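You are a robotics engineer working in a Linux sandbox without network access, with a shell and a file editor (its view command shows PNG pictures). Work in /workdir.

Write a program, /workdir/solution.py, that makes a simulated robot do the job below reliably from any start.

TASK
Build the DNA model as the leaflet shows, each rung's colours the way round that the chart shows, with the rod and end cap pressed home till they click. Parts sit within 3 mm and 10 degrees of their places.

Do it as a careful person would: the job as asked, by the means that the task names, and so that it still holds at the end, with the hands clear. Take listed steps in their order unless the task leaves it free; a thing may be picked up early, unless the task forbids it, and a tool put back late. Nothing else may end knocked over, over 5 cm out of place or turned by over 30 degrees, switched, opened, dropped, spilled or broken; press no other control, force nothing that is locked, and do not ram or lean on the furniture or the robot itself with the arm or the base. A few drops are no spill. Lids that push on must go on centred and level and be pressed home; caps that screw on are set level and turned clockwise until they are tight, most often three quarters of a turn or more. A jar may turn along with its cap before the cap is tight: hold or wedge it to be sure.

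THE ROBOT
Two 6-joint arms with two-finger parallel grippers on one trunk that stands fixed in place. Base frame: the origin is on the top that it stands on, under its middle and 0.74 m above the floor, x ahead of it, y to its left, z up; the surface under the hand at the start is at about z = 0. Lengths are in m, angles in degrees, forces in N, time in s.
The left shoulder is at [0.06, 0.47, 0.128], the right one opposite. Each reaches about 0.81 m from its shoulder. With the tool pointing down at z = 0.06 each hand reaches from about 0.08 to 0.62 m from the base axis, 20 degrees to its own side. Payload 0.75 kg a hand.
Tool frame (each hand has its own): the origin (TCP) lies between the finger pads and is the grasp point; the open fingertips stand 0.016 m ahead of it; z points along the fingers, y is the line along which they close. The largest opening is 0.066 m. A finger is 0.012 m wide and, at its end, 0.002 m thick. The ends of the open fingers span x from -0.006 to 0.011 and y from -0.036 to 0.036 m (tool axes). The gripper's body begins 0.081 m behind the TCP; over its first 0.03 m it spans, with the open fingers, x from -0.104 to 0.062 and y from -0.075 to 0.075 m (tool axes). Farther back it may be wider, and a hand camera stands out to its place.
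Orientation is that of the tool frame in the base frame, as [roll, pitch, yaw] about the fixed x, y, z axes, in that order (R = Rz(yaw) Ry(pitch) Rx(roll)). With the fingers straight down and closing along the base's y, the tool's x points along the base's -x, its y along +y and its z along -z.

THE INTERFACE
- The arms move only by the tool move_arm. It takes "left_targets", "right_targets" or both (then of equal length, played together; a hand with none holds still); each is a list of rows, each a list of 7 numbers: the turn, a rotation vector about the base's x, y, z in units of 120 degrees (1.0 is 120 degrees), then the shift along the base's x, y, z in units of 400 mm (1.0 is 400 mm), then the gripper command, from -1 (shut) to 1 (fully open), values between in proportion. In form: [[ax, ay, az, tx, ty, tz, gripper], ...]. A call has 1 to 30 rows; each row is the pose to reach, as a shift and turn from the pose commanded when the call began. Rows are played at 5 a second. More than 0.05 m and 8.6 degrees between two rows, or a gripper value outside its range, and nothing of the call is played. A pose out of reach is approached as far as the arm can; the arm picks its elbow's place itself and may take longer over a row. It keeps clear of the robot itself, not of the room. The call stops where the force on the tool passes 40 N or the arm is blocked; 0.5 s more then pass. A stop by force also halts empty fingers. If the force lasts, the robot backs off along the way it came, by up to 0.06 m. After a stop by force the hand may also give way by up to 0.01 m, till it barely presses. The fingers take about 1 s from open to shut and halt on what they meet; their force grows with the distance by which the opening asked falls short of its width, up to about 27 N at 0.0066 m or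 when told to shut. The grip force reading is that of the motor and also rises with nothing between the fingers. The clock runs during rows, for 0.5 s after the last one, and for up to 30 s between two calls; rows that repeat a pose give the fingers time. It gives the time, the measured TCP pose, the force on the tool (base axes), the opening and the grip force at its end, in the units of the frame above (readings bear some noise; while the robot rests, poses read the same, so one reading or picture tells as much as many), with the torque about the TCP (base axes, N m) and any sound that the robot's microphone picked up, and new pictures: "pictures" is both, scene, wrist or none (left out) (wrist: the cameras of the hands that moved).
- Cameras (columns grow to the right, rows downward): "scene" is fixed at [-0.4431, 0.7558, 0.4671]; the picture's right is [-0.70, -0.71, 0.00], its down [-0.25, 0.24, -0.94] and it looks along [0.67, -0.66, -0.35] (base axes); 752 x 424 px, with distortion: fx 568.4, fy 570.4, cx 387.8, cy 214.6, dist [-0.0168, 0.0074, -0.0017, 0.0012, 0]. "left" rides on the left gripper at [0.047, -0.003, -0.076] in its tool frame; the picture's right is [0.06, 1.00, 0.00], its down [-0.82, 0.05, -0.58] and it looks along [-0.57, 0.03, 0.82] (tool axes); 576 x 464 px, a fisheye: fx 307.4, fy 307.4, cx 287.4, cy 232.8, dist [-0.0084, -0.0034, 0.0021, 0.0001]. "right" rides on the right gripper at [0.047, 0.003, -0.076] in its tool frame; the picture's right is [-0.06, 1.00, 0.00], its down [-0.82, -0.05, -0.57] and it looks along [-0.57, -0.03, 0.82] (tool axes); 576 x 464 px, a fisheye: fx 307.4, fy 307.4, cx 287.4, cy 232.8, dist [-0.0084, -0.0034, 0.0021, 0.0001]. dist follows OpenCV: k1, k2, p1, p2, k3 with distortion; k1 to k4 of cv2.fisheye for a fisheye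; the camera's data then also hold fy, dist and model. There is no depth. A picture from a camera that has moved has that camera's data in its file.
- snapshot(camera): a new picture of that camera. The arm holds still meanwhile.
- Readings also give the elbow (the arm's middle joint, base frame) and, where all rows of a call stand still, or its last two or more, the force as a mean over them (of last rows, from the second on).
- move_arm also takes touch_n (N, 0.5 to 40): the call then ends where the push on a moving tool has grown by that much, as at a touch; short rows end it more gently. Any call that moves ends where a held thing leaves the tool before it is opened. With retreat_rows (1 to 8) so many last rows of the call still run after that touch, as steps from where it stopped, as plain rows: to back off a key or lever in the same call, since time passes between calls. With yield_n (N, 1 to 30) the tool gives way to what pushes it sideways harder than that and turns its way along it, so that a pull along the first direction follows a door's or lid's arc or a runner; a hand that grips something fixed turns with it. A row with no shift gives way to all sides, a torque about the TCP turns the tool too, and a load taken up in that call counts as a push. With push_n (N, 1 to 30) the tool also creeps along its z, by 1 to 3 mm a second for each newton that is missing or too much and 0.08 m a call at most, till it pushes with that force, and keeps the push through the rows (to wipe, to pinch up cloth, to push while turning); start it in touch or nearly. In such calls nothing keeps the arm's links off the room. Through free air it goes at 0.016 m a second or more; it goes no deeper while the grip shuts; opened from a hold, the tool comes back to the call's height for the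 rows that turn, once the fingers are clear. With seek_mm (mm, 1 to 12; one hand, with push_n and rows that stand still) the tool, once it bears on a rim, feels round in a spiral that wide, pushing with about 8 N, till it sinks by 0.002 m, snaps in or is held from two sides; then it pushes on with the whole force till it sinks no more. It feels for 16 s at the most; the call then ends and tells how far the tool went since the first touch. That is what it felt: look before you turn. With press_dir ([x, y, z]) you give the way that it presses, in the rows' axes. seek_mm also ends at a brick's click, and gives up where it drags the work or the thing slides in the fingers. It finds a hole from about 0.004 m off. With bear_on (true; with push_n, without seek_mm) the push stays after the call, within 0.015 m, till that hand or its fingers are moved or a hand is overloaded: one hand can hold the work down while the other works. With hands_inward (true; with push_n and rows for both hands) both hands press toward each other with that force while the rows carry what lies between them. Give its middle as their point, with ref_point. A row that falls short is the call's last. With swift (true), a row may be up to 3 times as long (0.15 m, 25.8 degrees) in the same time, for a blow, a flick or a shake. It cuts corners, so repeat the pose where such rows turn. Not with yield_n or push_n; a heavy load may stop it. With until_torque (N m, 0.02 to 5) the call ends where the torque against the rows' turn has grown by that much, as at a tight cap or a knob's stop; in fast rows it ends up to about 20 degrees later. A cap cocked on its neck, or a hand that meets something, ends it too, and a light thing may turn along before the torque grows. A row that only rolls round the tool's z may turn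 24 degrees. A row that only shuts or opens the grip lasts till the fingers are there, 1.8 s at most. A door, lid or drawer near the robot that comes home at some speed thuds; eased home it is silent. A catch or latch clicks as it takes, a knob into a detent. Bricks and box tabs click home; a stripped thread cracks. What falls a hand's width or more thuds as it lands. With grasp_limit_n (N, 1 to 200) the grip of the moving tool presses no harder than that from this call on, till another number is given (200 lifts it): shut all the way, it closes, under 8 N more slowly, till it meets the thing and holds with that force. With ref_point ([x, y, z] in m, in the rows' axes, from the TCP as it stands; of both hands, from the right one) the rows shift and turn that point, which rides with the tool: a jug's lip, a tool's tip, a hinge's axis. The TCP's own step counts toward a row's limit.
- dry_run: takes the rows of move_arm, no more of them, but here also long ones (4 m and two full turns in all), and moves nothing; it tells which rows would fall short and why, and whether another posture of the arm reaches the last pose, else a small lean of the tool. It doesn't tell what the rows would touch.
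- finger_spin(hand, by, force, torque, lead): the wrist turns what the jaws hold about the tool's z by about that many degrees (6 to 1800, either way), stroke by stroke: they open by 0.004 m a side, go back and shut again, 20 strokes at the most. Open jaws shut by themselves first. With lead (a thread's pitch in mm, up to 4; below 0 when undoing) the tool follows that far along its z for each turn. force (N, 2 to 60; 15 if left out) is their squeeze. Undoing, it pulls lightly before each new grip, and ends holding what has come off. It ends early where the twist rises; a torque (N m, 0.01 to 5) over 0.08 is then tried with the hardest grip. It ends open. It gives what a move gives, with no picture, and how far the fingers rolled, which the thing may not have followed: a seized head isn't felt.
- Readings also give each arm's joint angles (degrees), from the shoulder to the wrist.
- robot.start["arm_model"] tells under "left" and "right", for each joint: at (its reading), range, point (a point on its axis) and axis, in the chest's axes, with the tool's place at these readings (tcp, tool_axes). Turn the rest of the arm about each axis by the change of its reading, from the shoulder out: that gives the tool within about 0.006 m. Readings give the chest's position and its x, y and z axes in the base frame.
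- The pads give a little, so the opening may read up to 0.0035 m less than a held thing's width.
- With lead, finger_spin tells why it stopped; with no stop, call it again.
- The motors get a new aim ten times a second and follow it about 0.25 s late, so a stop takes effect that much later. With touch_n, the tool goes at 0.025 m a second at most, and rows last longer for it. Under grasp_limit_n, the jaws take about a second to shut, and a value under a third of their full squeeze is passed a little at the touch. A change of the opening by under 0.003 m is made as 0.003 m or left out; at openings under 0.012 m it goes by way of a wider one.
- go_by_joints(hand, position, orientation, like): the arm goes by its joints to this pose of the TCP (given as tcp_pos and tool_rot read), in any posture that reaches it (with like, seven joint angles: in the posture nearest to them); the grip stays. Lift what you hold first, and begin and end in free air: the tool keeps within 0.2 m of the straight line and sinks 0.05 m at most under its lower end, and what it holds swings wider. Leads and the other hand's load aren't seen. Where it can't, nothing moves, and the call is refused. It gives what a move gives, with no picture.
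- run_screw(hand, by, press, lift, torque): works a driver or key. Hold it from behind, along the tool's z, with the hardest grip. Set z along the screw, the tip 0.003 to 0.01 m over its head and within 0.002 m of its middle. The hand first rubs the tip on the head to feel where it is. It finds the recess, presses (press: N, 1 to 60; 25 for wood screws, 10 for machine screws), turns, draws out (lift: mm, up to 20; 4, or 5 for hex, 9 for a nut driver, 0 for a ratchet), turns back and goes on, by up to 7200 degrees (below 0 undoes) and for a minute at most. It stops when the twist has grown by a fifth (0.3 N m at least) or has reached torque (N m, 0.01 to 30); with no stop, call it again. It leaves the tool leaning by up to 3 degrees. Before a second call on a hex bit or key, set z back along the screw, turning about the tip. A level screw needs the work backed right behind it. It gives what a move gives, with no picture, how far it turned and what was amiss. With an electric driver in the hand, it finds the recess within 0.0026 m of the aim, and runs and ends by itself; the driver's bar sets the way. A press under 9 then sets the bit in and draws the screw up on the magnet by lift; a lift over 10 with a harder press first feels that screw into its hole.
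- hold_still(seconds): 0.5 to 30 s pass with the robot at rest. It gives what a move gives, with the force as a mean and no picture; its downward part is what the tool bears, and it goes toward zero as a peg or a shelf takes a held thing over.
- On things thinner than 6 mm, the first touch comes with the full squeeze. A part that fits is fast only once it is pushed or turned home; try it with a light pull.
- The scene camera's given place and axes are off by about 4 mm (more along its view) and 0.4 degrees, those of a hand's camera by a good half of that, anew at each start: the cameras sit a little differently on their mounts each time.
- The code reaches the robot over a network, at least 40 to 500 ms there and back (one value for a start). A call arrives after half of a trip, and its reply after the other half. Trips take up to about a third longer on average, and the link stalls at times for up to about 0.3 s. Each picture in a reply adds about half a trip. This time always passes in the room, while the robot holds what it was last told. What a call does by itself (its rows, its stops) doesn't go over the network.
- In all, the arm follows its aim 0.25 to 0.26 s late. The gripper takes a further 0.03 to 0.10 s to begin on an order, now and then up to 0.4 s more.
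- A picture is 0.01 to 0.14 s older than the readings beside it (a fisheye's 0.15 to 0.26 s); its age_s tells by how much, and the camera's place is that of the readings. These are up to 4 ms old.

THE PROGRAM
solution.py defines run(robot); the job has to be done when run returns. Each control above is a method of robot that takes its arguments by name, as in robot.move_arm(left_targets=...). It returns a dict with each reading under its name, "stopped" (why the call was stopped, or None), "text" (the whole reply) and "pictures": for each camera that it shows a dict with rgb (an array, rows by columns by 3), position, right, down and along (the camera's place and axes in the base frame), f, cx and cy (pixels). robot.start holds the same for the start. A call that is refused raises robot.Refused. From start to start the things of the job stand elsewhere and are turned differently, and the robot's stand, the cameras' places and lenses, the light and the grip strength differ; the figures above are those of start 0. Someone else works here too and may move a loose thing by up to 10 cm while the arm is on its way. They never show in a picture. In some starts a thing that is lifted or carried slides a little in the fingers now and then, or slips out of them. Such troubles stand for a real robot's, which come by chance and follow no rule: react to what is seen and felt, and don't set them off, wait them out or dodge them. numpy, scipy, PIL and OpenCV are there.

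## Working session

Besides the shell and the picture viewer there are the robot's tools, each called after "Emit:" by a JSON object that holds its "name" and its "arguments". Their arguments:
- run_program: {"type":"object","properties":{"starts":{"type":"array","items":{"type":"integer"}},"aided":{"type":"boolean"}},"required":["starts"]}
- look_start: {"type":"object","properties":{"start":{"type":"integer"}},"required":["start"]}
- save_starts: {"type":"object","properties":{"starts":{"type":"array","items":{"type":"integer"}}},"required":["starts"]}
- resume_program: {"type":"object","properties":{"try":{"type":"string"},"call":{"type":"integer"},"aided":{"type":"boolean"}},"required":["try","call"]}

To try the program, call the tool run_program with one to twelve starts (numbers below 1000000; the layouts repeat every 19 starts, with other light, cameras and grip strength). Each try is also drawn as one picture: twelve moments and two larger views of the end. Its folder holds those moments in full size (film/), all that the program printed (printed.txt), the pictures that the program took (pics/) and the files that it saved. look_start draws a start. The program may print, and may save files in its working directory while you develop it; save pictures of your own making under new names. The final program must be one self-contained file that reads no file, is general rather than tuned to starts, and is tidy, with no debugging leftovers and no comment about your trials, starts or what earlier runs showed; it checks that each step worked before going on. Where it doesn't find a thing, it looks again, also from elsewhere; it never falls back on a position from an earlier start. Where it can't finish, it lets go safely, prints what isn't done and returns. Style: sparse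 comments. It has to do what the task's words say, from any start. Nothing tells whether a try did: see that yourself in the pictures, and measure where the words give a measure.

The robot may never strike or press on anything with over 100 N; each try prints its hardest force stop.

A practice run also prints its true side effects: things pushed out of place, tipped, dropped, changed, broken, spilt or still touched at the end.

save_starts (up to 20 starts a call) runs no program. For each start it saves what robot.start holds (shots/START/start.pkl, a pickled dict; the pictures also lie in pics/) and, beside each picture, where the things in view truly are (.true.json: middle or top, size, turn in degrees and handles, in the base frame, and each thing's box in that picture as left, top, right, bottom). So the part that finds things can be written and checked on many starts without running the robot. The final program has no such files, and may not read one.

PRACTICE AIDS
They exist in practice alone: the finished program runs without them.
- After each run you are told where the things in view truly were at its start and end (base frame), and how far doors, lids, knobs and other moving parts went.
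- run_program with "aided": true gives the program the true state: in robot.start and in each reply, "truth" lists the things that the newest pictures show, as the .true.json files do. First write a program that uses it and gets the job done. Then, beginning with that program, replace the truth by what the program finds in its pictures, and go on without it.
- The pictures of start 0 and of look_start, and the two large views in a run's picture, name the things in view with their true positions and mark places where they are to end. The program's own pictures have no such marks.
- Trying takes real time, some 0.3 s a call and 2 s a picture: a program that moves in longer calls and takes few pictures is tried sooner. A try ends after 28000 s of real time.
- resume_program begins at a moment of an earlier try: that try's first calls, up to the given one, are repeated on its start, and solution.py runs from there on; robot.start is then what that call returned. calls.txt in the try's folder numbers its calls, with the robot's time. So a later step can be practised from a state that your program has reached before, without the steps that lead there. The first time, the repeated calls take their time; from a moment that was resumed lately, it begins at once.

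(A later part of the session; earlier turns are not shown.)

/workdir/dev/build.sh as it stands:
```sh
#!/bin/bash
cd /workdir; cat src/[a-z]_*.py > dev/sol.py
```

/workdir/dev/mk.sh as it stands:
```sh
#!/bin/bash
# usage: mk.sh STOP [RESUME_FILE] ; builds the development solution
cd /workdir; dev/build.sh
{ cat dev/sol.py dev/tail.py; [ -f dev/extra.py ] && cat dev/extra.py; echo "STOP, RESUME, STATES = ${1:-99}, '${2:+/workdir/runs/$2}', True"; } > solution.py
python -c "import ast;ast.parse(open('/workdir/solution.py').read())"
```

```bash
cd /workdir; cat src/f_arm.py src/g_plan.py
```

```text
# ---------------------------------------------------------------- the arms

OPEN, DOWN = 66 * MM, (0, 0, -1)
STIFFNESS = np.array([110, 240, 240, 50, 50, 20])


def slack(side, q):
    """How far friction lets each joint trail its command."""
    return np.array([.27, .2 + .085 * abs(gravity(side, q)[1]), .33, .13, .1, .2]) * DEG


def borne(side, q):
    """The commanded pose that holds the joints at q against their own weight."""
    return fk(side, q - np.array([0, .17, .17, .45, .45, 0]) * DEG * gravity(side, q))


def span(a, b):
    """Roughly how far the hand goes between two postures."""
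    return norm((a - b) * (.5, .5, .4, .15, .2, .1))


def steps(side, a, b, length, angle):
    """Joint angles from a to b, no step longer than given."""
    poses = [fk(side, q) for q in np.linspace(a, b, 7)]
    far, turned = np.max([apart(A, B) for A, B in zip(poses, poses[1:])], 0) * 6
    count = max(far / length, turned / angle, np.abs(b - a).max() / angle / 1.3)
    return list(np.linspace(a, b, int(count) + 2)[1:])


class Arm:
    """Moves one arm in true coordinates, leading each joint by what its friction holds back."""

    def __init__(self, robot, side):
        self.robot, self.side = robot, side
        mount = inv(self.tool_reading(robot.start)) @ picture_pose(robot.start['pictures'][side])
        self.geometry = Geometry(side, mount)
        self.lead, self.width, self.clicked = np.zeros(6), OPEN, False
        self.held = self.hold = self.pinch = None
        self.shunned = []
        self.note(robot.start)

    def tool_reading(self, reply):
        R = Rotation.from_euler('xyz', reply[self.side + '_tool_rot'], degrees=True).as_matrix()
        return pose(R, reply[self.side + '_tcp_pos'])

    def note(self, reply):
        self.reading, self.opening = ik(self.side, self.tool_reading(reply)), reply[self.side + '_grip_width']
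        self.clicked |= any(sound in str(reply.get('heard')) for sound in ('snap', 'click'))
        self.force = reply[self.side + '_wrist_force'] #dbg
        if self.held:
            self.held.T = self.T @ self.hold

    @property
    def q(self):
        return self.geometry.true(self.reading)

    @property
    def T(self):
        return fk(self.side, self.q)

    def command(self, aims, rest=1):
        """Plays joint aims. The lead that is left is kept whole, as the hand may bear on something."""
        last, path = self.reading + self.lead, []
        for aim in aims:
            path += steps(self.side, path[-1] if path else last, aim, 48 * MM, 8.3 * DEG)
        path += path[-1:] * rest
        while path:
            rows, base = [], borne(self.side, last)
            for last in path[:30]:
                C = borne(self.side, last)
                rows.append([*untwist(C @ inv(base))[3:] / (120 * DEG), *(C - base)[:3, 3] / .4, self.width / OPEN * 2 - 1])
            path = path[30:]
            reply = self.robot.move_arm(**{self.side + '_targets': np.array(rows).tolist()})
            self.note(reply)
            self.lead = last - self.reading
            short = any('out of reach' in key for key in reply) and span(last, self.reading) > 12 * MM
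            if reply['stopped'] or short:
                print(reply['text']) #dbg
                self.lead = np.zeros(6)
                raise Trouble(reply['stopped'] or 'a pose is out of reach')

    def play(self, qs, rest=1, free=True):
        lead, last, aims, before = self.lead, self.reading, [], self.reading
        for q in map(self.geometry.read, qs):
            going, most = np.abs(q - last) > .08 * DEG, slack(self.side, q)
            lead, last = np.where(going, np.sign(q - last) * most, np.clip(lead, -most, most)), np.where(going, q, last)
            aims.append(q + lead)
        self.command(aims, rest)
        if free:
            moved = (self.reading - before) * np.sign(lead) > .25 * DEG
            self.lead = np.clip(np.where(moved, .6 * lead + .4 * self.lead, self.lead), -most, most)

    def swing(self, q, pace=40 * MM):
        self.play(steps(self.side, self.q, q, pace, 3.3 * pace))

    def glide(self, T, pace=15 * MM, free=True):
        """Moves the tool along a straight line. Gives what is left of the way."""
        start = self.T
        far, turned = apart(start, T)
        count = int(max(far / pace, turned / (3.3 * pace))) + 1
        self.play([ik(self.side, between(start, T, (k + 1) / count)) for k in range(count)], free=free)
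        print('   glide', self.side, round(far / MM), ((T - self.T)[:3, 3] / MM).round(1), round(apart(T, self.T)[1] / DEG, 2), np.round(self.force, 1), (self.lead / DEG).round(2)) #dbg
        return (T - self.T)[:3, 3]

    def creep(self, T, way, stages=(11, 7, 3.5, 0)):
        """Comes to a pose in short steps along one way, so that the joints keep turning the same way round.
        Tells whether the way was free."""
        rests = (self.glide(shift(*-np.array(way) * left * MM) @ T) @ way for left in stages)
        return all(rest < 6.5 * MM or k == 0 for k, rest in enumerate(rests))

    def press(self, point, limit, give):
        """Pushes straight down with a point of the tool, ever harder, till a click or till it has sunk too far."""
        start, trim = self.T, np.zeros(6)
        for force in np.arange(3, limit + 1, 3):
            sunk = move(start, point)[2] - move(self.T, point)[2]
            if sunk > give:
                break
            q = ik(self.side, shift(z=-sunk) @ start)
            places, axes, T = chain(self.side, q)
            torque = -force * np.cross(axes, move(T, point) - places)[:, 2]
            trim += .7 * (q - self.q)
            friction = np.clip(2 * torque, -1, 1) * slack(self.side, q)
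            self.command([self.geometry.read(q) + trim + friction + torque / STIFFNESS])
            print('   press', force, ((move(self.T, point) - move(start, point)) / MM).round(1), (untwist(self.T @ inv(start))[3:] / DEG).round(1), np.round(self.force, 1), 'lead', (self.lead / DEG).round(2), 'tq', torque.round(1), self.clicked) #dbg
            if self.clicked:
                break
        self.command([self.reading])

    def grip(self, width):
        self.width = width
        self.command([self.reading + self.lead], rest=2)

    def take(self, thing):
        self.held, self.hold = thing, inv(self.T) @ thing.T

    def let_go(self):
        self.held = None
        self.grip(self.pinch.gape)

    def look(self):
        view = View(self.robot.snapshot(camera=self.side)['pictures'][self.side], self.geometry, self.opening)
        self.lead, self.reading = self.lead + self.reading - view.q, view.q
        if self.held:
            self.held.T = self.T @ self.hold
        return view


# ---------------------------------------------------------------- grips and ways

def surface(*corners):
    axes = [np.linspace(a, b, (b - a) // 13 + 2) for a, b in zip(corners[:3], corners[3:])]
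    P = np.stack(np.meshgrid(*axes), -1).reshape(-1, 3)
    return P[((P == P.min(0)) | (P == P.max(0))).any(1)] * MM


PALM = np.vstack([surface(40, -12, -90, 62, 12, -69), surface(-35, -75, -111, 35, 75, -81),
                  surface(-108, -25, -140, -30, 25, -81), surface(-35, -35, -240, 35, 35, -111)])
BLADE = np.array([(2.6 + a * np.interp(z, (-56, -34, 16), (31, 23, 5.3)), b * np.interp(z, (-34, 16), (20, 2)), z)
                  for z in np.linspace(16, -81, 11) for a in (-1, 0, 1) for b in (0, 1)]) * MM
PINCH = np.array([2.6, 0, 9]) * MM
BACK = shift(z=-60 * MM)

# How many turns of a part are alike.
SYMMETRY = dict(red=1, yellow=1, spacer=2, cap=24, plate=2, rod=24)


class Grip:
    """The tool's pose on a part, the width between the fingers, and how much speaks against it."""

    def __init__(self, heading, pitch, point, width, cost):
        self.T = hand(heading * DEG, pitch * DEG, np.array(point) * MM) @ shift(*-PINCH)
        self.width, self.gape, self.cost = width * MM, (width + 22) * MM, cost * DEG
        self.name = (heading, pitch, point) #dbg

    def fits(self, opening):
        return abs(opening + MM - self.width) < min(3.5 * MM, .55 * self.width)


def hub_grips(pitches, headings):
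    return [Grip(h, pitch, (0, 0, 12.5), 28, cost) for pitch in pitches for h, cost in headings]


# At a pitch of 48 degrees the camera just clears the rod, and the palm just clears the table.
ALONG_BAR = [(end + s * a, cost) for end in (0, 180) for s in (1, -1) for a, cost in ((4, 0), (11, 1), (17, 5), (24, 14))]
ALL_ROUND = [(a, 0) for a in range(0, 180, 12)]
FITTING = dict(red=hub_grips([48], ALONG_BAR), yellow=hub_grips([48], ALONG_BAR), spacer=hub_grips([48], ALL_ROUND),
               cap=[Grip(0, pitch, (0, 0, 15), 24, (90 - pitch) / 5) for pitch in (90, 75, 65, 55, 47)],
               rod=[Grip(0, pitch, (0, 0, z), 10, (44 - pitch) / 2) for pitch, z in ((44, 42), (38, 65), (30, 90))],
               plate=[Grip(0, pitch, (x, 0, 24), 3, abs(90 - pitch) / 10 + abs(x) / 8)
                      for pitch in (125, 116, 108, 99, 90, 75, 60, 48) for x in (0, -16, 16)])
# A rung that lies close along an arm's base can only be taken by a bead.
RUNG_GRIPS = hub_grips([90, 75, 60, 48], ALONG_BAR) + [
    Grip(a - s * 90, pitch, (s * 47.5, s * 16.5, 17), 14, 25) for s in (1, -1) for a in (-20, 0, 20) for pitch in (52, 68)]
CARRYING = dict(FITTING, red=RUNG_GRIPS, yellow=RUNG_GRIPS, spacer=hub_grips([90, 70, 50], ALL_ROUND[::2]))


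def raised(T, height):
    return shift(z=height) @ T


def body(side, q, width, cargo=np.zeros((0, 3))):
    """Points of a hand, its forearm and what it carries."""
    places, _, T = chain(side, q)
    finger = BLADE + (0, width / 2, 0)
    forearm = np.linspace(places[2], places[3], 16)[:, None] + 30 * MM * CIRCLE[::4] - (0, 0, 30 * MM)
    return np.vstack([move(T, np.vstack([PALM, finger, finger * (1, -1, 1), cargo])), forearm.reshape(-1, 3)])


def points_of(kind):
    return outline(SHAPES[kind], np.ones(3))[0]


class Space:
    """The room that is free above the table, with a tight and a wide margin."""

    def __init__(self, room, skip=()):
        self.tight, self.wide = room.heights(4 * MM, skip), room.heights(16 * MM, skip)

    @staticmethod
    def gap(heights, P):
        return (P[:, 2] - heights[cell(P)]).min()

    def ease(self, arm, T, width, rise):
        """Room left in the joints to work at a pose, to back off from it and to lift; below 0 where it can't be."""
        poses = [T @ BACK, T] + [raised(T, z) for z in np.linspace(0, rise, int(rise / .09) + 2)[1:]]
        qs, room = [], 15 * DEG
        for P in poses:
            qs.append(ik(arm.side, P))
            room = min(room, leeway(qs[-1] - arm.geometry.x[:6]))
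            if room < 0 or T[1, 3] * SIDES[arm.side] < -.22:
                return -1
        if np.abs(np.diff(qs, axis=0)).max() > 50 * DEG:
            return -1
        P = body(arm.side, qs[1], width)
        if min(self.gap(self.tight, P - T[:3, 2] * back) for back in (0, .012, .025, .04, .06)) < 2.5 * MM:
            return -1
        return room if self.gap(self.wide, P) > 0 else room / 2

    def options(self, arms, kind, T, grips, rise=50 * MM):
        """For each arm and grip: its ease, the part's pose and the joint angles, in each of the part's like turns."""
        found = {}
        for a in np.arange(SYMMETRY[kind]) * 2 * np.pi / SYMMETRY[kind]:
            for arm in arms:
                for grip in grips:
                    tool = T @ turn(a) @ grip.T
                    ease = self.ease(arm, tool, grip.gape, rise)
                    if ease > 0:
                        q = ik(arm.side, tool)
                        ease -= 12 * DEG * sum(np.exp(-(span(q, other) / .06) ** 2) for other in arm.shunned)
                        found.setdefault((arm, grip), []).append((ease, T @ turn(a), q))
        return found

    def route(self, arm, goal):
        """A clear way: up from the start, through the joints and down to the goal. Gives its stations."""
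        cargo = move(arm.hold, points_of(arm.held.kind)) if arm.held else np.zeros((0, 3))
        here, there, dice = arm.q, ik(arm.side, goal), np.random.default_rng(0)

        def free(q):
            return min(self.gap(heights, body(arm.side, q, max(arm.width, arm.opening), cargo)), from_base(q) / 2) > margin

        def above(T):
            qs = [ik(arm.side, T)]
            for z in np.arange(.02, .33, .02):
                q = ik(arm.side, raised(T, z))
                if leeway(q - arm.geometry.x[:6]) < -2 * DEG or np.abs(q - qs[-1]).max() > 25 * DEG:
                    break
                qs.append(q)
            return [q for q in qs if free(q)]

        def clear(a, b):
            return all(map(free, np.linspace(a, b, int(span(a, b) / .01) + 3)[1:-1]))

        for heights, margin in ((self.wide, 15 * MM), (self.wide, 5 * MM), (self.tight, 5 * MM)):
            starts, ends = above(arm.T), above(goal)
            ways = [[a, b] for a in starts for b in ends]
            for k in dice.integers(len(ways), size=400) if ways else ():
                via = np.mean(ways[k], 0) + dice.normal((0, -20, 0, 0, 0, 0), 20) * DEG
                if leeway(via) > 0 and free(via):
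                    ways.append([ways[k][0], via, ways[k][1]])
            for way in sorted(ways, key=lambda way: sum(map(span, [here] + way, way + [there])) + .1 * len(way)):
                if all(map(clear, way, way[1:])):
                    return way
            print('   no way with margin', margin, len(starts), len(ends)) #dbg
        raise Trouble('no clear way')

    def usable(self, arm, poses):
        """Those poses that can be taken, in their order, but the cramped ones last."""
        def room(T):
            q = ik(arm.side, T)
            return min(leeway(q - arm.geometry.x[:6]) / (5 * DEG), self.gap(self.tight, body(arm.side, q, arm.opening)) / .01, 1)

        return sorted((T for T in poses if room(T) > -.4), key=lambda T: -room(T))


def join(picks, ends):
    """The best pair of a way to take a part and a way to set it down: merit, arm, grip and the part's two poses."""
    pairs = [(min(a, b) + .1 * (a + b) - grip.cost - 3 * DEG * norm(qa - qb), arm, grip, A, B)
             for (arm, grip), firsts in picks.items() for a, A, qa in firsts for b, B, qb in ends.get((arm, grip), ())]
    return max(pairs, key=lambda pair: pair[0], default=None)


def lay_bys(room, space, part):
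    """Clear spots on the table, the nearest first."""
    clear = cv2.erode(np.uint8(room.table & (space.wide == 0)), disc(16 * MM))[::8, ::8]
    spots = GRID[::8, ::8][clear > 0]
    return spots[np.argsort(norm(spots - part.p) + .5 * np.abs(spots[:, 1]))]


def relay(room, space, part, picks, ends):
    """The best way to lay a part down so that it can be taken again as one of the ends needs."""
    wanted = sorted(ends, key=lambda key: key[1].cost - max(end[0] for end in ends[key]))
    wanted = [key for arm in {key[0] for key in ends} for key in [k for k in wanted if k[0] is arm][:2]]
    points, best = points_of(part.kind), None
    for spot in lay_bys(room, space, part):
        for arm, grip in wanted:
            radial = np.arctan2(*(spot - shoulder(arm.side))[1::-1])
            for heading in radial + np.array([0, 25, -25, 50, -50]) * DEG:
                S = pose(rz(heading - np.arctan2(*grip.T[1::-1, 2])), spot)
                under = cell(move(S, points))
                if space.wide[under].any() or not room.table[under].all():
                    continue
                again = join(space.options([arm], part.kind, S, [grip]), ends)
                if not again or best and again[0] <= best[0]:
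                    continue
                downs = {}
                for carrier, hold in picks:
                    downs.update(space.options([carrier], part.kind, S, [hold]))
                first = join(picks, downs)
                if first and (not best or min(first[0], again[0]) > best[0]):
                    best = (min(first[0], again[0]), *first[1:])
                    if best[0] > 7 * DEG:
                        return best
    return best


def plan(room, arms, kind, place, rise):
    """The next move towards a place: part, arm, grip, the part's poses before and after, and if it is the last."""
    ends = Space(room, [t for t in room.model if t.kind == 'rod']).options(arms, kind, place, FITTING[kind], rise)
    if not ends:
        raise Trouble('its place is out of reach')
    holder = next((arm for arm in arms if arm.held), None)
    parts = [holder.held] if holder else sorted(room.of(kind), key=lambda part: norm(part.p - place[:3, 3]))
    spaces, moves = {part: Space(room, [part]) for part in parts}, []

    def picks(part, grips):
        if holder:
            return {(holder, holder.pinch): [(15 * DEG, part.T, holder.q)]}
        return spaces[part].options(arms, kind, part.T, grips)

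    for part in parts:
        way = join(picks(part, {grip: 0 for _, grip in ends}), ends)
        moves += [(way[0] + 5 * DEG, part, *way[1:], True)] if way else []
    for part in parts if kind in LOOSE else ():
        if any(move[0] > 5 * DEG for move in moves):
            break
        way = relay(room, spaces[part], part, picks(part, CARRYING[kind]), ends)
        moves += [(way[0], part, *way[1:], False)] if way else []
    if not moves:
        raise Trouble('there is no way to take it' if parts else 'it is not in sight')
    print('  plan', kind, 'ends', round(max(e[0] for v in ends.values() for e in v) / DEG), 'merit', round(max(m[0] for m in moves) / DEG)) #dbg
    return max(moves, key=lambda move: move[0])[1:]
```

```bash
cd /workdir; cat src/h_task.py
```

```text
# ---------------------------------------------------------------- the job

# Places of the left tool for looking round: x, y, z, heading, pitch, camera up. The right one's are mirrored.
PARK = (.3, .42, .32, 0, 90, False)
SURVEY = [(.4, .42, .32, 0, 90, False), (.4, .2, .31, 0, 90, False), (.26, .16, .31, 0, 95, False),
          (.24, .42, .32, 0, 95, False), (.17, .25, .31, -20, 100, False), (.27, .07, .29, -70, 70, False),
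          (.3, .04, .29, -100, 50, True), (.3, .04, .16, -100, 50, True), (.27, .06, .16, -25, 55, True),
          (.27, .06, .29, -25, 50, True)]
HOMEWARD = (.27, .12, .3, 0, 90, False)

STEPS = ([(kind, ON_FOOT[kind]) for kind in ('plate', 'rod', 'spacer')]
         + [(kind, turn(a * DEG) @ shift(z=FIRST_RUNG + k * RISE)) for k, (kind, a) in enumerate(CHART)]
         + [('cap', ON_FOOT['cap'])])

IN_HAND = np.r_[4 * MM, 1 * MM, 4 * MM, 1 * DEG, 8 * DEG, 4 * DEG]
FLAT_IN_HAND = np.r_[2 * MM, .2 * MM, 2 * MM, .2 * DEG, 4 * DEG, .2 * DEG]
LONG_IN_HAND = np.r_[2 * MM, 1 * MM, .5 * MM, 2 * DEG, 8 * DEG, 1 * DEG]
ON_ROD = np.r_[1 * MM, 1 * MM, 4 * MM, 2 * DEG, 2 * DEG, 10 * DEG]
IN_SLOT = np.r_[2 * MM, 1 * MM, 4 * MM, 4 * DEG, 6 * DEG, 1 * DEG]
GUESSES = [np.zeros(3)] * 2 + [CIRCLE[6 * k % 16] * (1.2 + .15 * k) * MM for k in range(14)]
FINGERTIP = np.array([-2.7, 0, 16]) * MM
HOVER = 26 * MM


def station(arm, x, y, z, heading, pitch, camera_up):
    s = SIDES[arm.side]
    return hand(heading * s * DEG, pitch * DEG, (x, y * s, z), camera_up)


def mouth(kind, seat):
    """How far above its seat a part first meets the model, and how far above that it is clear of it."""
    return dict(plate=21 * MM, rod=30 * MM).get(kind, ROD_TOP) - seat[2, 3], HOVER + 18 * MM * (kind == 'rod')


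class Job:
    def __init__(self, robot):
        self.robot, self.arms, self.room = robot, [Arm(robot, side) for side in SIDES], Room()
        self.lean, self.searches, self.aim = np.zeros(3), 0, None

    @property
    def foot(self):
        return self.room.model[0]

    def survey(self):
        room, views = self.room, []
        for arm in self.arms:
            inward = .2 * (shoulder(arm.side) - arm.T[:3, 3])
            arm.glide(shift(*inward[:2], .32 - arm.T[2, 3]) @ arm.T, 30 * MM)
        for arm in self.arms:
            arm.swing(ik(arm.side, station(arm, *PARK)))
        for arm in self.arms:
            for place in SURVEY + [HOMEWARD, PARK]:
                arm.swing(ik(arm.side, station(arm, *place)))
                views += [arm.look()] if place in SURVEY else []
            find_mount(views[-len(SURVEY):][:5])
        room.things = calibrate_roughly(views)
        room.find_ground(views)
        room.things = [t for t in room.things if room.table[cell(t.p)]]
        for kind in ('foot', 'holder'):
            room.locate(kind, views)
        calibrate_finely(views, room.things)
        for view in views:
            view.prepare()
            room.update(view)

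    def search(self):
        """Looks over the table again with the empty hands, each time from other places."""
        room, views = self.room, []
        self.searches += 1
        aside = shift(*CIRCLE[5 * self.searches % 16] * .03 + (0, 0, .02))
        for arm in (arm for arm in self.arms if not arm.held):
            arm.width = OPEN
            for T in Space(room).usable(arm, [aside @ station(arm, *place) for place in SURVEY[:6]]):
                self.travel(arm, T)
                views.append(arm.look())
        room.locate('foot', views)
        if len(room.model) < 3:
            room.locate('holder', views)
        for view in views:
            room.update(view)
        print('  SEARCH', sorted((t.kind, *t.p[:2].round(2).tolist()) for t in room.of(*LOOSE))) #dbg

    def park(self, arm):
        place = station(arm, *PARK)
        if arm.held:
            place = max((pose(rz(a) @ arm.T[:3, :3], place[:3, 3]) for a in np.arange(0, 360, 15) * DEG),
                        key=lambda T: min(leeway(ik(arm.side, T)), .2) - .1 * span(ik(arm.side, T), arm.q))
        if norm((arm.T - place)[:3, 3]) > .03:
            self.follow(arm, place)

    def travel(self, arm, goal):
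        for other in self.arms:
            if other is not arm:
                self.park(other)
        self.follow(arm, goal)

    def follow(self, arm, goal):
        way = Space(self.room, [arm.held]).route(arm, goal)
        if span(arm.q, way[0]) > 1 * MM:
            arm.glide(fk(arm.side, way[0]), 25 * MM)
        for q in way[1:]:
            arm.swing(q)
        if span(way[-1], ik(arm.side, goal)) > 1 * MM:
            arm.glide(goal, 25 * MM)

    def inspect(self, arm, part, grip):
        """Looks at a part from close by. Tells whether it lies as the plan assumed."""
        room, assumed = self.room, part.T
        arm.width = OPEN
        self.travel(arm, part.T @ grip.T @ BACK)
        view = arm.look()
        room.update(view)
        if part not in room.things:
            return False
        if not room.refit(view, room.stored if part in room.stored else [part], UNSURE, .4):
            raise Trouble('it is not where it was')
        if part.kind == 'spacer' and not find_teeth(view, part, room.things):
            raise Trouble('its teeth do not show')
        far, turned = apart(assumed, part.T)
        return far < 15 * MM and turned < 8 * DEG

    @staticmethod
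    def close_on(arm, part, grip):
        tool = part.T @ grip.T
        arm.width, arm.pinch = grip.gape, grip
        for _ in range(3):
            free = arm.creep(tool, tool[:3, 2], (16, 9, 4, 0))
            if not free or apart(arm.T, tool)[0] < 2.5 * MM:
                break
        if free:
            arm.grip(0)
        print('   opening', arm.opening, (untwist(inv(grip.T) @ inv(part.T) @ arm.T) / np.r_[[MM] * 3, [DEG] * 3]).round(1)) #dbg
        if not grip.fits(arm.opening):
            arm.let_go()
            arm.glide(tool @ BACK)
            raise Trouble('the grip missed')
        x, _, z, _, pivot, _ = untwist(inv(arm.T) @ tool)
        part.T = arm.T @ twist((x, 0, z, 0, pivot, 0)) @ inv(grip.T)
        arm.take(part)

    def pick(self, arm, part, grip):
        self.close_on(arm, part, grip)
        if part in self.room.stored:
            self.room.stored.remove(part)
            arm.glide(raised(arm.T, 45 * MM), 5 * MM)

    def lay(self, arm, place):
        part, tool = arm.held, place @ arm.pinch.T
        self.travel(arm, raised(tool, 30 * MM))
        arm.creep(tool, DOWN, (14, 6, 0))
        arm.let_go()
        part.T = pose(rz(yaw(part.T)), part.p * (1, 1, 0))
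        arm.glide(arm.T @ BACK)

    def tool_at(self, arm, seat, height):
        """The tool's pose with its part at some height over the seat, following the rod's lean."""
        return shift(*self.lean * (seat[2, 3] + height) / ROD_TOP) @ raised(self.foot.T @ seat, height) @ inv(arm.hold)

    def see_model(self, view):
        put(self.room.model, pose(rz(yaw(self.foot.T)), self.foot.p * (1, 1, 0)))
        return self.room.refit(view, self.room.model, STANDING)

    def take_aim(self, arm, over):
        """Looks from behind and beside a pose over the model, and finds the foot or the rod's top. Gives the view."""
        room, back, aside = self.room, -unit(over[:3, 0] * (1, 1, 0)), over[:3, 1]
        if aside @ (self.foot.p - over[:3, 3]) < -.02:
            aside = -aside
        poses = [shift(*b * back + a * aside) @ over for b in (.04, .018) for a in (.028, -.028)]
        for T in Space(room, [arm.held]).usable(arm, poses)[:2]:
            self.travel(arm, T)
            view = arm.look()
            lean = find_top(view, self.foot.p + (0, 0, ROD_TOP), [arm.held] if arm.held else []) if len(room.model) > 2 else None
            self.lean = np.zeros(3) if lean is None else lean
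            if lean is not None or self.see_model(view):
                return view
        raise Trouble('the model is not where it was')

    def see_hold(self, arm, view):
        """Finds the part in the fingers. Tells whether it is still held well enough to be fitted."""
        part = arm.held
        frame = pose(part.T[:3, :3] @ rz(np.arctan2(*arm.pinch.T[1::-1, 1]) - np.pi / 2), move(arm.T, PINCH))
        spread = dict(plate=FLAT_IN_HAND, rod=LONG_IN_HAND).get(part.kind, IN_HAND)
        seen = self.room.refit(view, [part], spread, reaches=(12, 8, 5, 3, 2), frame=frame)
        arm.take(part)
        slid = untwist(inv(arm.hold @ arm.pinch.T @ shift(*PINCH)) @ shift(*PINCH))
        print('   HOLD', part.kind, seen, (slid / np.r_[[MM] * 3, [DEG] * 3]).round(1)) #dbg
        return part.kind not in LOOSE or seen and norm(slid[:3]) < 5.5 * MM and abs(slid[4]) < 8 * DEG

    @staticmethod
    def sink(arm, target, slack):
        """Lowers a part to a pose; the plate, which catches at its ends, is stirred. Tells whether it got there."""
        arm.glide(target, 2.5 * MM, free=False)
        for radius in (1.5, 2.5, 3.5) if arm.held.kind == 'plate' else ():
            if (arm.T - target)[2, 3] > slack:
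                print('   stir', radius, ((arm.T - target)[:3, 3] / MM).round(1)) #dbg
                arm.play([ik(arm.side, shift(*p) @ target) for p in CIRCLE * radius * MM], free=False)
        print('   SINK', arm.held.kind, ((arm.T - target)[:3, 3] / MM).round(1)) #dbg
        return (arm.T - target)[2, 3] < slack

    def enter(self, arm, seat):
        """Sets a part on its opening, and lifts it off again to try anew, till it sinks in."""
        kind = arm.held.kind
        (top, hover), depth = mouth(kind, seat), (6 if kind == 'plate' else 9) * MM
        for guess in GUESSES:
            if not self.see_hold(arm, self.take_aim(arm, self.tool_at(arm, seat, top + hover))):
                arm.pinch = copy(arm.pinch)
                return False
            rim = shift(*guess) @ self.tool_at(arm, seat, top)
            free = arm.creep(rim, DOWN, [left for left in (hover / MM - 3, 30, 21, 12, 7, 3.5) if left < hover / MM - 2])
            if free and self.sink(arm, raised(rim, -depth), depth / 2) or arm.clicked:
                return True
            early = (arm.T - rim)[2, 3]
            if kind not in LOOSE and early > 3 * MM:
                print('   EARLY', early) #dbg
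                arm.hold = arm.hold @ shift(z=-early)
            arm.glide(raised(arm.T, hover + 5 * MM), 8 * MM)
        raise Trouble('it does not go in')

    def lower(self, arm, seat):
        """Brings a part down to its seat, and presses it home if it is one that clicks."""
        kind, height = arm.held.kind, (arm.held.T - self.foot.T @ seat)[2, 3]
        for left in np.linspace(height, 8 * MM, int(height / .07) + 2)[1:] if height > 14 * MM else ():
            if arm.glide(self.tool_at(arm, seat, left), 6 * MM)[2] < -7 * MM:
                return
        self.sink(arm, self.tool_at(arm, seat, -2 * MM), 4 * MM)
        if kind in ('rod', 'cap') and not arm.clicked:
            arm.press(PINCH, 24, (10 if kind == 'rod' else 3) * MM)

    def sits(self, arm, part, seat):
        """Finds a part that has been let go on the model, and tells whether it is in its seat."""
        room, view, left = self.room, arm.look(), part.T
        if not self.see_model(view):
            raise Trouble('the model is not where it was')
        due = self.foot.T @ seat
        for a in (0, 12, -12, 24, -24, 36, -36) if part.kind in PAIRS else (0,):
            part.T = pose(rz(yaw(left) + a * DEG), due[:3, 3])
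            if room.refit(view, [part], IN_SLOT if part.kind == 'plate' else ON_ROD, .6 if part.kind in PAIRS else .3):
                break
        else:
            raise Trouble('it is not on the model')
        if part.kind == 'spacer':
            find_teeth(view, part, room.things)
        off = untwist(inv(due) @ part.T)
        print('   CHECK', part.kind, (off / np.r_[[MM] * 3, [DEG] * 3]).round(1), arm.clicked) #dbg
        return part.kind in ('rod', 'cap') or abs(off[2]) < 2.4 * MM and np.abs(off[4:]).max() < 8 * DEG

    def push_home(self, part):
        """Presses on a part's top with the shut fingers till it clicks."""
        space, top = Space(self.room), move(part.T, (0, 0, part.shape[-1][1][2]))
        ways = [(arm, hand(heading * DEG, pitch * DEG, top) @ shift(*-FINGERTIP))
                for arm in self.arms for heading in range(0, 360, 15) for pitch in (85, 70, 55)]
        arm, T = max(ways, key=lambda way: space.ease(way[0], raised(way[1], 5 * MM), 0, HOVER) - way[1][2, 2] * 5 * DEG)
        arm.width, arm.clicked = 0, False
        for _ in range(3):
            if part.kind == 'rod':
                self.take_aim(arm, raised(T, HOVER))
            else:
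                self.travel(arm, raised(T, HOVER))
            arm.creep(shift(*self.lean) @ T, DOWN, (HOVER / MM - 3, 13, 8, 4, 1))
            arm.press(FINGERTIP, 33, 9 * MM)
            arm.glide(raised(arm.T, HOVER + 5 * MM), 8 * MM)
            if arm.clicked:
                return
        raise Trouble(f'the {part.kind} does not click')

    def insert(self, arm, seat):
        part, grip = arm.held, arm.pinch
        arm.clicked = False
        if not self.enter(arm, seat):
            return
        for _ in range(4):
            with suppress(Trouble):
                self.lower(arm, seat)
            arm.let_go()
            arm.glide(arm.T @ BACK)
            if self.sits(arm, part, seat):
                break
            self.close_on(arm, part, grip)
            if part.kind != 'plate':
                arm.glide(raised(arm.T, 3 * MM))
                arm.glide(self.tool_at(arm, seat, 7 * MM))
        else:
            raise Trouble('it does not seat')
        part.T = self.foot.T @ seat
        self.room.model.append(part)
        if part.kind in ('rod', 'cap') and not arm.clicked:
            self.push_home(part)

    def advance(self, kind, seat):
        """Makes the next move towards a step."""
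        if not self.room.model:
            raise Trouble('the foot is not in sight')
        part, arm, grip, part.T, place, last = plan(self.room, self.arms, kind, self.foot.T @ seat, sum(mouth(kind, seat)))
        print('  move', kind, arm.side, grip.name, part.p.round(3), place[:3, 3].round(3), last) #dbg
        if not arm.held:
            self.aim = arm, part.T @ grip.T
            if not self.inspect(arm, part, grip):
                return
            self.pick(arm, part, grip)
        self.aim = arm, place @ grip.T
        if last:
            self.insert(arm, pose(rz(yaw(inv(self.foot.T) @ place)), seat[:3, 3]))
        else:
            self.lay(arm, place)

    def recover(self):
        """After a failed move: shuns its posture, feels what the hands still hold, and looks round."""
        if self.aim:
            arm, T = self.aim
            arm.shunned.append(ik(arm.side, T))
        self.aim, reply = None, self.robot.hold_still(seconds=1)
        for arm in self.arms:
            arm.note(reply)
            if arm.held and not arm.pinch.fits(arm.opening):
                print('  LOST', arm.held.kind, arm.held.p.round(3), arm.opening) #dbg
                self.room.things.remove(arm.held)
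                arm.held = None
        self.search()

    def step(self, kind, seat):
        count, trouble = max(len(self.room.model), 1), None
        for _ in range(16):
            try:
                if trouble:
                    self.recover()
                trouble = None
                self.advance(kind, seat)
            except Trouble as error:
                trouble = error
                print('  TROUBLE', kind, error) #dbg
                note_trouble(kind, error) #dbg
            if len(self.room.model) > count:
                for arm in self.arms:
                    arm.shunned = []
                return
        raise trouble or Trouble('it does not stay in place')

    def build(self):
        if not self.room.model: #dbg
            self.survey()
        for kind, seat in STEPS[max(len(self.room.model) - 1, 0):]:
            checkpoint(self) #dbg
            self.step(kind, seat)
        for arm in self.arms:
            self.park(arm)
        checkpoint(self) #dbg


def run(robot):
    Job(robot).build()
```

```bash
cd /workdir; dev/mk.sh 99; df -h /workdir | tail -1; du -sh runs
```

```text
/dev/vda        252G  2.8G   79G   4% /
1.4G	runs
```

Emit:
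{"name": "run_program", "arguments": {"starts": [0,3,4,9], "aided": true}}

```text
start 0: the program ran to its end; ended at 1223 s after 688 calls; force stops 0; side effects: none; picture: runs/022_start0/film.png
truly, at the start (base frame, m): model foot middle [0.131, -0.013, 0.017], turned 101.0 degrees; black spacer middle [0.362, 0.131, 0.01], turned -149.0 degrees; red and green rung middle [0.141, -0.232, 0.012], turned -167.0 degrees; red and green rung middle [0.349, 0.361, 0.012], turned -85.0 degrees; yellow and blue rung middle [0.152, 0.183, 0.012], turned 5.0 degrees; yellow and blue rung middle [0.317, 0.044, 0.012], turned -9.0 degrees; yellow and blue rung middle [0.34, -0.511, 0.012], turned -34.0 degrees; red and green rung middle [0.179, 0.115, 0.012], turned 3.0 degrees; yellow and blue rung middle [0.303, -0.082, 0.012], turned -58.0 degrees; red and green rung middle [0.202, 0.267, 0.012], turned -1.0 degrees; red and green rung middle [0.324, 0.19, 0.012], turned 0.0 degrees; yellow and blue rung middle [0.116, -0.151, 0.012], turned -2.0 degrees; yellow and blue rung middle [0.314, -0.206, 0.012], turned 166.0 degrees; red and green rung middle [0.029, -0.345, 0.012], turned 2.0 degrees; name plate middle [0.238, -0.363, 0.043], turned -13.0 degrees; centre rod middle [0.309, -0.38, 0.13], turned -103.0 degrees
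truly, at the end (base frame, m): model foot middle [0.131, -0.013, 0.017], turned 101.0 degrees; black spacer middle [0.131, -0.013, 0.04], turned -115.0 degrees; red and green rung middle [0.131, -0.013, 0.073], turned -44.0 degrees; red and green rung middle [0.312, 0.289, 0.011], turned -96.0 degrees; yellow and blue rung middle [0.131, -0.013, 0.105], turned 28.0 degrees; yellow and blue rung middle [0.131, -0.013, 0.217], turned 101.0 degrees; yellow and blue rung middle [0.131, -0.013, 0.153], turned -44.0 degrees; red and green rung middle [0.131, -0.013, 0.057], turned 101.0 degrees; yellow and blue rung middle [0.131, -0.013, 0.121], turned 64.0 degrees; red and green rung middle [0.131, -0.013, 0.169], turned 173.0 degrees; red and green rung middle [0.131, -0.013, 0.137], turned -80.0 degrees; yellow and blue rung middle [0.131, -0.013, 0.089], turned 172.0 degrees; yellow and blue rung middle [0.131, -0.013, 0.201], turned -116.0 degrees; red and green rung middle [0.131, -0.013, 0.185], turned -152.0 degrees; name plate middle [0.176, -0.003, 0.028], turned -79.0 degrees; centre rod middle [0.131, -0.013, 0.134], turned -79.0 degrees
14 steps; ['51:plate:stopped in row 9 (right hand): the arm was blocked (upper arm on somet', '303:yellow:its place is out of reach', '451:red:stopped in row 5 (left hand): the held thing left the tool; the comman', '586:red:it is not in sight', '611:red:it is not in sight', '638:red:it is not in sight', '663:red:it is not in sight', '688:red:it is not in sight']

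start 3: the program ran to its end; ended at 936 s after 505 calls; force stops 0; side effects: none; picture: runs/022_start3/film.png
truly, at the start (base frame, m): model foot middle [0.234, -0.009, 0.017], turned -19.0 degrees; black spacer middle [0.12, 0.298, 0.01], turned -66.0 degrees; red and green rung middle [0.144, -0.169, 0.012], turned -41.0 degrees; red and green rung middle [0.38, 0.407, 0.012], turned 121.0 degrees; yellow and blue rung middle [0.283, 0.137, 0.012], turned 8.0 degrees; yellow and blue rung middle [0.437, 0.091, 0.012], turned 170.0 degrees; yellow and blue rung middle [0.443, -0.264, 0.012], turned 10.0 degrees; red and green rung middle [0.418, 0.207, 0.012], turned 77.0 degrees; yellow and blue rung middle [0.397, -0.044, 0.012], turned -127.0 degrees; red and green rung middle [0.217, 0.438, 0.012], turned -161.0 degrees; red and green rung middle [0.142, 0.174, 0.012], turned -119.0 degrees; yellow and blue rung middle [0.395, -0.149, 0.012], turned 0.0 degrees; yellow and blue rung middle [0.442, -0.529, 0.012], turned 9.0 degrees; red and green rung middle [0.256, -0.416, 0.012], turned 95.0 degrees; name plate middle [0.406, -0.406, 0.043], turned 5.0 degrees; centre rod middle [0.479, -0.4, 0.13], turned -85.0 degrees
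truly, at the end (base frame, m): model foot middle [0.234, -0.009, 0.017], turned -19.0 degrees; black spacer middle [0.234, -0.009, 0.04], turned 124.0 degrees; red and green rung middle [0.234, -0.009, 0.057], turned -19.0 degrees; red and green rung middle [0.234, -0.009, 0.169], turned 54.0 degrees; yellow and blue rung middle [0.234, -0.009, 0.105], turned -91.0 degrees; yellow and blue rung middle [0.234, -0.009, 0.153], turned -161.0 degrees; yellow and blue rung middle [0.234, -0.009, 0.089], turned 52.0 degrees; red and green rung middle [0.234, -0.009, 0.137], turned 163.0 degrees; yellow and blue rung middle [0.234, -0.009, 0.121], turned -54.0 degrees; red and green rung middle [0.234, -0.009, 0.233], turned 18.0 degrees; red and green rung middle [0.234, -0.009, 0.185], turned 90.0 degrees; yellow and blue rung middle [0.234, -0.009, 0.217], turned -18.0 degrees; yellow and blue rung middle [0.234, -0.009, 0.201], turned 126.0 degrees; red and green rung middle [0.234, -0.009, 0.073], turned -164.0 degrees; name plate middle [0.218, -0.053, 0.028], turned -19.0 degrees; end cap middle [0.234, -0.009, 0.254], turned 76.0 degrees
16 steps;

start 4: the program ran to its end; ended at 1228 s after 674 calls; force stops 0; side effects: none; picture: runs/022_start4/film.png
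truly, at the start (base frame, m): model foot middle [0.421, 0.037, 0.017], turned -100.0 degrees; black spacer middle [0.203, 0.395, 0.01], turned -20.0 degrees; red and green rung middle [0.288, -0.196, 0.012], turned -85.0 degrees; red and green rung middle [0.388, 0.305, 0.012], turned -4.0 degrees; yellow and blue rung middle [0.421, 0.495, 0.012], turned -170.0 degrees; yellow and blue rung middle [0.432, 0.169, 0.012], turned -173.0 degrees; yellow and blue rung middle [0.323, -0.468, 0.012], turned 38.0 degrees; red and green rung middle [0.395, 0.39, 0.012], turned -159.0 degrees; yellow and blue rung middle [0.436, -0.116, 0.012], turned 179.0 degrees; red and green rung middle [0.147, 0.286, 0.012], turned 111.0 degrees; red and green rung middle [0.424, 0.24, 0.012], turned 0.0 degrees; yellow and blue rung middle [0.221, 0.016, 0.012], turned -118.0 degrees; yellow and blue rung middle [0.464, -0.206, 0.012], turned -4.0 degrees; red and green rung middle [0.2, -0.327, 0.012], turned -77.0 degrees; name plate middle [0.387, -0.342, 0.043], turned 34.0 degrees; centre rod middle [0.447, -0.301, 0.13], turned -56.0 degrees
truly, at the end (base frame, m): model foot middle [0.422, 0.037, 0.017], turned -100.0 degrees; black spacer middle [0.422, 0.037, 0.04], turned -136.0 degrees; red and green rung middle [0.422, 0.037, 0.057], turned -100.0 degrees; red and green rung middle [0.422, 0.037, 0.233], turned -63.0 degrees; yellow and blue rung middle [0.422, 0.037, 0.201], turned 45.0 degrees; yellow and blue rung middle [0.422, 0.037, 0.105], turned -172.0 degrees; yellow and blue rung middle [0.422, 0.037, 0.217], turned -99.0 degrees; red and green rung middle [0.422, 0.037, 0.073], turned 116.0 degrees; yellow and blue rung middle [0.422, 0.037, 0.121],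 turned -136.0 degrees; red and green rung middle [0.422, 0.037, 0.185], turned 10.0 degrees; red and green rung middle [0.422, 0.037, 0.169], turned -26.0 degrees; yellow and blue rung middle [0.422, 0.037, 0.089], turned -28.0 degrees; yellow and blue rung middle [0.422, 0.037, 0.153], turned 117.0 degrees; red and green rung middle [0.422, 0.037, 0.137], turned 80.0 degrees; name plate middle [0.377, 0.045, 0.028], turned 80.0 degrees; end cap middle [0.422, 0.037, 0.254], turned -91.0 degrees
16 steps;

start 9: the program ran to its end; ended at 1321 s after 628 calls; force stops 0; side effects: none; picture: runs/022_start9/film.png
truly, at the start (base frame, m): model foot middle [0.281, -0.059, 0.017], turned -178.0 degrees; black spacer middle [0.13, 0.304, 0.01], turned 64.0 degrees; red and green rung middle [0.313, -0.246, 0.012], turned 0.0 degrees; red and green rung middle [0.349, 0.297, 0.012], turned 72.0 degrees; yellow and blue rung middle [0.195, 0.19, 0.012], turned 6.0 degrees; yellow and blue rung middle [0.426, 0.106, 0.012], turned 20.0 degrees; yellow and blue rung middle [0.452, -0.423, 0.012], turned -13.0 degrees; red and green rung middle [0.198, 0.09, 0.012], turned 17.0 degrees; yellow and blue rung middle [0.447, -0.204, 0.012], turned -180.0 degrees; red and green rung middle [0.32, 0.436, 0.012], turned -148.0 degrees; red and green rung middle [0.393, 0.191, 0.012], turned 0.0 degrees; yellow and blue rung middle [0.274, -0.177, 0.012], turned 177.0 degrees; yellow and blue rung middle [0.446, -0.126, 0.012], turned 7.0 degrees; red and green rung middle [0.169, -0.29, 0.012], turned -22.0 degrees; name plate middle [0.258, -0.413, 0.043], turned 2.0 degrees; centre rod middle [0.331, -0.411, 0.13], turned -88.0 degrees
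truly, at the end (base frame, m): model foot middle [0.282, -0.059, 0.017], turned -178.0 degrees; black spacer middle [0.282, -0.059, 0.04], turned 146.0 degrees; red and green rung middle [0.282, -0.059, 0.073], turned 38.0 degrees; red and green rung middle [0.282, -0.059, 0.137], turned 2.0 degrees; yellow and blue rung middle [0.282, -0.059, 0.089], turned -106.0 degrees; yellow and blue rung middle [0.282, -0.059, 0.153], turned 38.0 degrees; yellow and blue rung middle [0.452, -0.423, 0.012], turned -13.0 degrees; red and green rung middle [0.281, -0.059, 0.205], turned -80.0 degrees; yellow and blue rung middle [0.282, -0.059, 0.121], turned 145.0 degrees; red and green rung middle [0.282, -0.059, 0.185], turned -70.0 degrees; red and green rung middle [0.282, -0.059, 0.169], turned -106.0 degrees; yellow and blue rung middle [0.282, -0.059, 0.105], turned 110.0 degrees; yellow and blue rung middle [0.446, -0.126, 0.012], turned 7.0 degrees; red and green rung middle [0.282, -0.059, 0.057], turned -178.0 degrees; name plate middle [0.28, -0.013, 0.028], turned 2.0 degrees; centre rod middle [0.282, -0.059, 0.134], turned -29.0 degrees
11 steps; ['397:red:it is not on the model', '462:red:it is not on the model', '492:red:it is not where it was', '517:red:it is not where it was', '544:red:it is not where it was', '572:red:it is not where it was', '600:red:it is not where it was', '628:red:it is not where it was']
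```

```bash
cd /workdir; grep -vE '^\s+(glide|[0-9]+ fit)' runs/022_start0/log.txt | cut -c1-220 | grep -nE 'TROUBLE|LOST|STEP|stopped|SEARCH|REPLY|move' | head -90
```

```text
7:STEP 0 plate after call 50 t 94
9:  move plate right (0, 116, (0, 0, 24)) [ 0.231 -0.362  0.026] [ 0.081 -0.023  0.011] True
10:   REPLY 51 {'the right upper arm leant on something, up to 41 N': '', 'hardest press of base, trunk or arm so far': '32 N', 'stops so far': 1, 'stopped in row 9 (right hand)': 'the arm was blocked (upper arm on somethin
34:stopped in row 9 (right hand): the arm was blocked (upper arm on something outside); the commanded pose is now the measured one
35:  TROUBLE plate stopped in row 9 (right hand): the arm was blocked (upper arm on something outside); the commanded pose is now the measured one
37:   REPLY 52 {'hardest press of base, trunk or arm so far': '32 N', 'stops so far': 1}
38:   REPLY 53 {'the right upper arm leant on something, up to 14 N': '', 'hardest press of base, trunk or arm so far': '32 N', 'stops so far': 1}
39:   REPLY 54 {'the right upper arm leant on something, up to 20 N': '', 'hardest press of base, trunk or arm so far': '32 N', 'stops so far': 1}
40:   REPLY 55 {'hardest press of base, trunk or arm so far': '32 N', 'stops so far': 1}
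41:   REPLY 57 {'hardest press of base, trunk or arm so far': '32 N', 'stops so far': 1}
42:   REPLY 59 {'hardest press of base, trunk or arm so far': '32 N', 'stops so far': 1}
43:   REPLY 61 {'hardest press of base, trunk or arm so far': '32 N', 'stops so far': 1}
44:   REPLY 63 {'hardest press of base, trunk or arm so far': '32 N', 'stops so far': 1}
45:   REPLY 65 {'hardest press of base, trunk or arm so far': '32 N', 'stops so far': 1}
46:   REPLY 67 {'hardest press of base, trunk or arm so far': '32 N', 'stops so far': 1}
47:   REPLY 68 {'hardest press of base, trunk or arm so far': '32 N', 'stops so far': 1}
48:   REPLY 70 {'hardest press of base, trunk or arm so far': '32 N', 'stops so far': 1}
49:   REPLY 72 {'hardest press of base, trunk or arm so far': '32 N', 'stops so far': 1}
50:   REPLY 74 {'hardest press of base, trunk or arm so far': '32 N', 'stops so far': 1}
51:   REPLY 76 {'hardest press of base, trunk or arm so far': '32 N', 'stops so far': 1}
52:   REPLY 78 {'hardest press of base, trunk or arm so far': '32 N', 'stops so far': 1}
57:  SEARCH [('cap', 0.09, 0.32), ('red', 0.02, -0.34), ('red', 0.13, -0.23), ('red', 0.18, 0.11), ('red', 0.2, 0.27), ('red', 0.32, 0.19), ('red', 0.35, 0.36), ('spacer', 0.36, 0.13), ('yellow', 0.11, -0.15), ('yellow', 0.
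59:  move plate right (0, 90, (-16, 0, 24)) [ 0.231 -0.364  0.026] [ 0.172 -0.005  0.011] True
60:   REPLY 80 {'hardest press of base, trunk or arm so far': '32 N', 'stops so far': 1}
61:   REPLY 81 {'hardest press of base, trunk or arm so far': '32 N', 'stops so far': 1}
62:   moved red [ 0.023 -0.343 -0.   ] 0.87 130 [-0.    -0.001  0.   ]
63:   REPLY 83 {'hardest press of base, trunk or arm so far': '32 N', 'stops so far': 1}
64:   REPLY 84 {'hardest press of base, trunk or arm so far': '32 N', 'stops so far': 1}
65:   REPLY 85 {'hardest press of base, trunk or arm so far': '32 N', 'stops so far': 1}
66:   REPLY 86 {'hardest press of base, trunk or arm so far': '32 N', 'stops so far': 1}
67:   REPLY 87 {'hardest press of base, trunk or arm so far': '32 N', 'stops so far': 1}
69:   REPLY 88 {'hardest press of base, trunk or arm so far': '32 N', 'stops so far': 1}
70:   REPLY 89 {'hardest press of base, trunk or arm so far': '32 N', 'stops so far': 1}
72:   REPLY 91 {'hardest press of base, trunk or arm so far': '32 N', 'stops so far': 1}
73:   REPLY 92 {'hardest press of base, trunk or arm so far': '32 N', 'stops so far': 1}
74:   REPLY 93 {'hardest press of base, trunk or arm so far': '32 N', 'stops so far': 1}
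75:   REPLY 94 {'hardest press of base, trunk or arm so far': '32 N', 'stops so far': 1}
76:   REPLY 95 {'hardest press of base, trunk or arm so far': '32 N', 'stops so far': 1}
77:   REPLY 96 {'hardest press of base, trunk or arm so far': '32 N', 'stops so far': 1}
79:   REPLY 97 {'hardest press of base, trunk or arm so far': '32 N', 'stops so far': 1}
81:   REPLY 98 {'hardest press of base, trunk or arm so far': '32 N', 'stops so far': 1}
83:   REPLY 99 {'hardest press of base, trunk or arm so far': '32 N', 'stops so far': 1}
84:   REPLY 100 {'hardest press of base, trunk or arm so far': '32 N', 'stops so far': 1}
87:STEP 1 rod after call 101 t 186
89:  move rod right (0, 44, (0, 0, 42)) [ 0.299 -0.38   0.008] [ 0.127 -0.012  0.01 ] True
90:   REPLY 102 {'hardest press of base, trunk or arm so far': '32 N', 'stops so far': 1}
91:   REPLY 103 {'hardest press of base, trunk or arm so far': '32 N', 'stops so far': 1}
92:   REPLY 105 {'hardest press of base, trunk or arm so far': '32 N', 'stops so far': 1}
93:   REPLY 106 {'hardest press of base, trunk or arm so far': '32 N', 'stops so far': 1}
94:   REPLY 107 {'hardest press of base, trunk or arm so far': '32 N', 'stops so far': 1}
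95:   REPLY 108 {'hardest press of base, trunk or arm so far': '32 N', 'stops so far': 1}
96:   REPLY 109 {'hardest press of base, trunk or arm so far': '32 N', 'stops so far': 1}
98:   REPLY 110 {'hardest press of base, trunk or arm so far': '32 N', 'stops so far': 1}
99:   REPLY 111 {'hardest press of base, trunk or arm so far': '32 N', 'stops so far': 1}
101:   REPLY 113 {'hardest press of base, trunk or arm so far': '32 N', 'stops so far': 1}
102:   REPLY 114 {'hardest press of base, trunk or arm so far': '32 N', 'stops so far': 1}
103:   REPLY 115 {'hardest press of base, trunk or arm so far': '32 N', 'stops so far': 1}
104:   REPLY 116 {'hardest press of base, trunk or arm so far': '32 N', 'stops so far': 1}
105:   REPLY 117 {'hardest press of base, trunk or arm so far': '32 N', 'stops so far': 1}
106:   REPLY 118 {'hardest press of base, trunk or arm so far': '32 N', 'stops so far': 1}
107:   REPLY 119 {'hardest press of base, trunk or arm so far': '32 N', 'stops so far': 1}
109:   REPLY 120 {'hardest press of base, trunk or arm so far': '32 N', 'stops so far': 1}
111:   REPLY 121 {'hardest press of base, trunk or arm so far': '32 N', 'stops so far': 1}
113:   REPLY 122 {'hardest press of base, trunk or arm so far': '32 N', 'stops so far': 1}
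115:   REPLY 123 {'hardest press of base, trunk or arm so far': '32 N', 'stops so far': 1}
117:   REPLY 124 {'heard': 'snap', 'hardest press of base, trunk or arm so far': '32 N', 'stops so far': 1}
119:   REPLY 125 {'hardest press of base, trunk or arm so far': '32 N', 'stops so far': 1}
120:   REPLY 126 {'hardest press of base, trunk or arm so far': '32 N', 'stops so far': 1}
121:   REPLY 127 {'hardest press of base, trunk or arm so far': '32 N', 'stops so far': 1}
124:STEP 2 spacer after call 128 t 228
126:  move spacer right (96, 48, (0, 0, 12.5)) [0.358 0.128 0.   ] [ 0.127 -0.012  0.028] True
127:   REPLY 129 {'hardest press of base, trunk or arm so far': '32 N', 'stops so far': 1}
130:  move spacer right (60, 48, (0, 0, 12.5)) [ 0.36   0.128 -0.   ] [ 0.127 -0.012  0.028] True
131:   REPLY 131 {'hardest press of base, trunk or arm so far': '32 N', 'stops so far': 1}
133:   REPLY 133 {'hardest press of base, trunk or arm so far': '32 N', 'stops so far': 1}
134:   REPLY 134 {'hardest press of base, trunk or arm so far': '32 N', 'stops so far': 1}
135:   REPLY 135 {'hardest press of base, trunk or arm so far': '32 N', 'stops so far': 1}
136:   REPLY 136 {'hardest press of base, trunk or arm so far': '32 N', 'stops so far': 1}
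137:   REPLY 137 {'hardest press of base, trunk or arm so far': '32 N', 'stops so far': 1}
139:   REPLY 138 {'hardest press of base, trunk or arm so far': '32 N', 'stops so far': 1}
140:   REPLY 139 {'hardest press of base, trunk or arm so far': '32 N', 'stops so far': 1}
143:   REPLY 141 {'hardest press of base, trunk or arm so far': '32 N', 'stops so far': 1}
144:   REPLY 142 {'hardest press of base, trunk or arm so far': '32 N', 'stops so far': 1}
145:   REPLY 143 {'hardest press of base, trunk or arm so far': '32 N', 'stops so far': 1}
146:   REPLY 144 {'hardest press of base, trunk or arm so far': '32 N', 'stops so far': 1}
147:   REPLY 145 {'hardest press of base, trunk or arm so far': '32 N', 'stops so far': 1}
148:   REPLY 146 {'hardest press of base, trunk or arm so far': '32 N', 'stops so far': 1}
150:   REPLY 147 {'hardest press of base, trunk or arm so far': '32 N', 'stops so far': 1}
151:   REPLY 148 {'hardest press of base, trunk or arm so far': '32 N', 'stops so far': 1}
152:   REPLY 149 {'hardest press of base, trunk or arm so far': '32 N', 'stops so far': 1}
```

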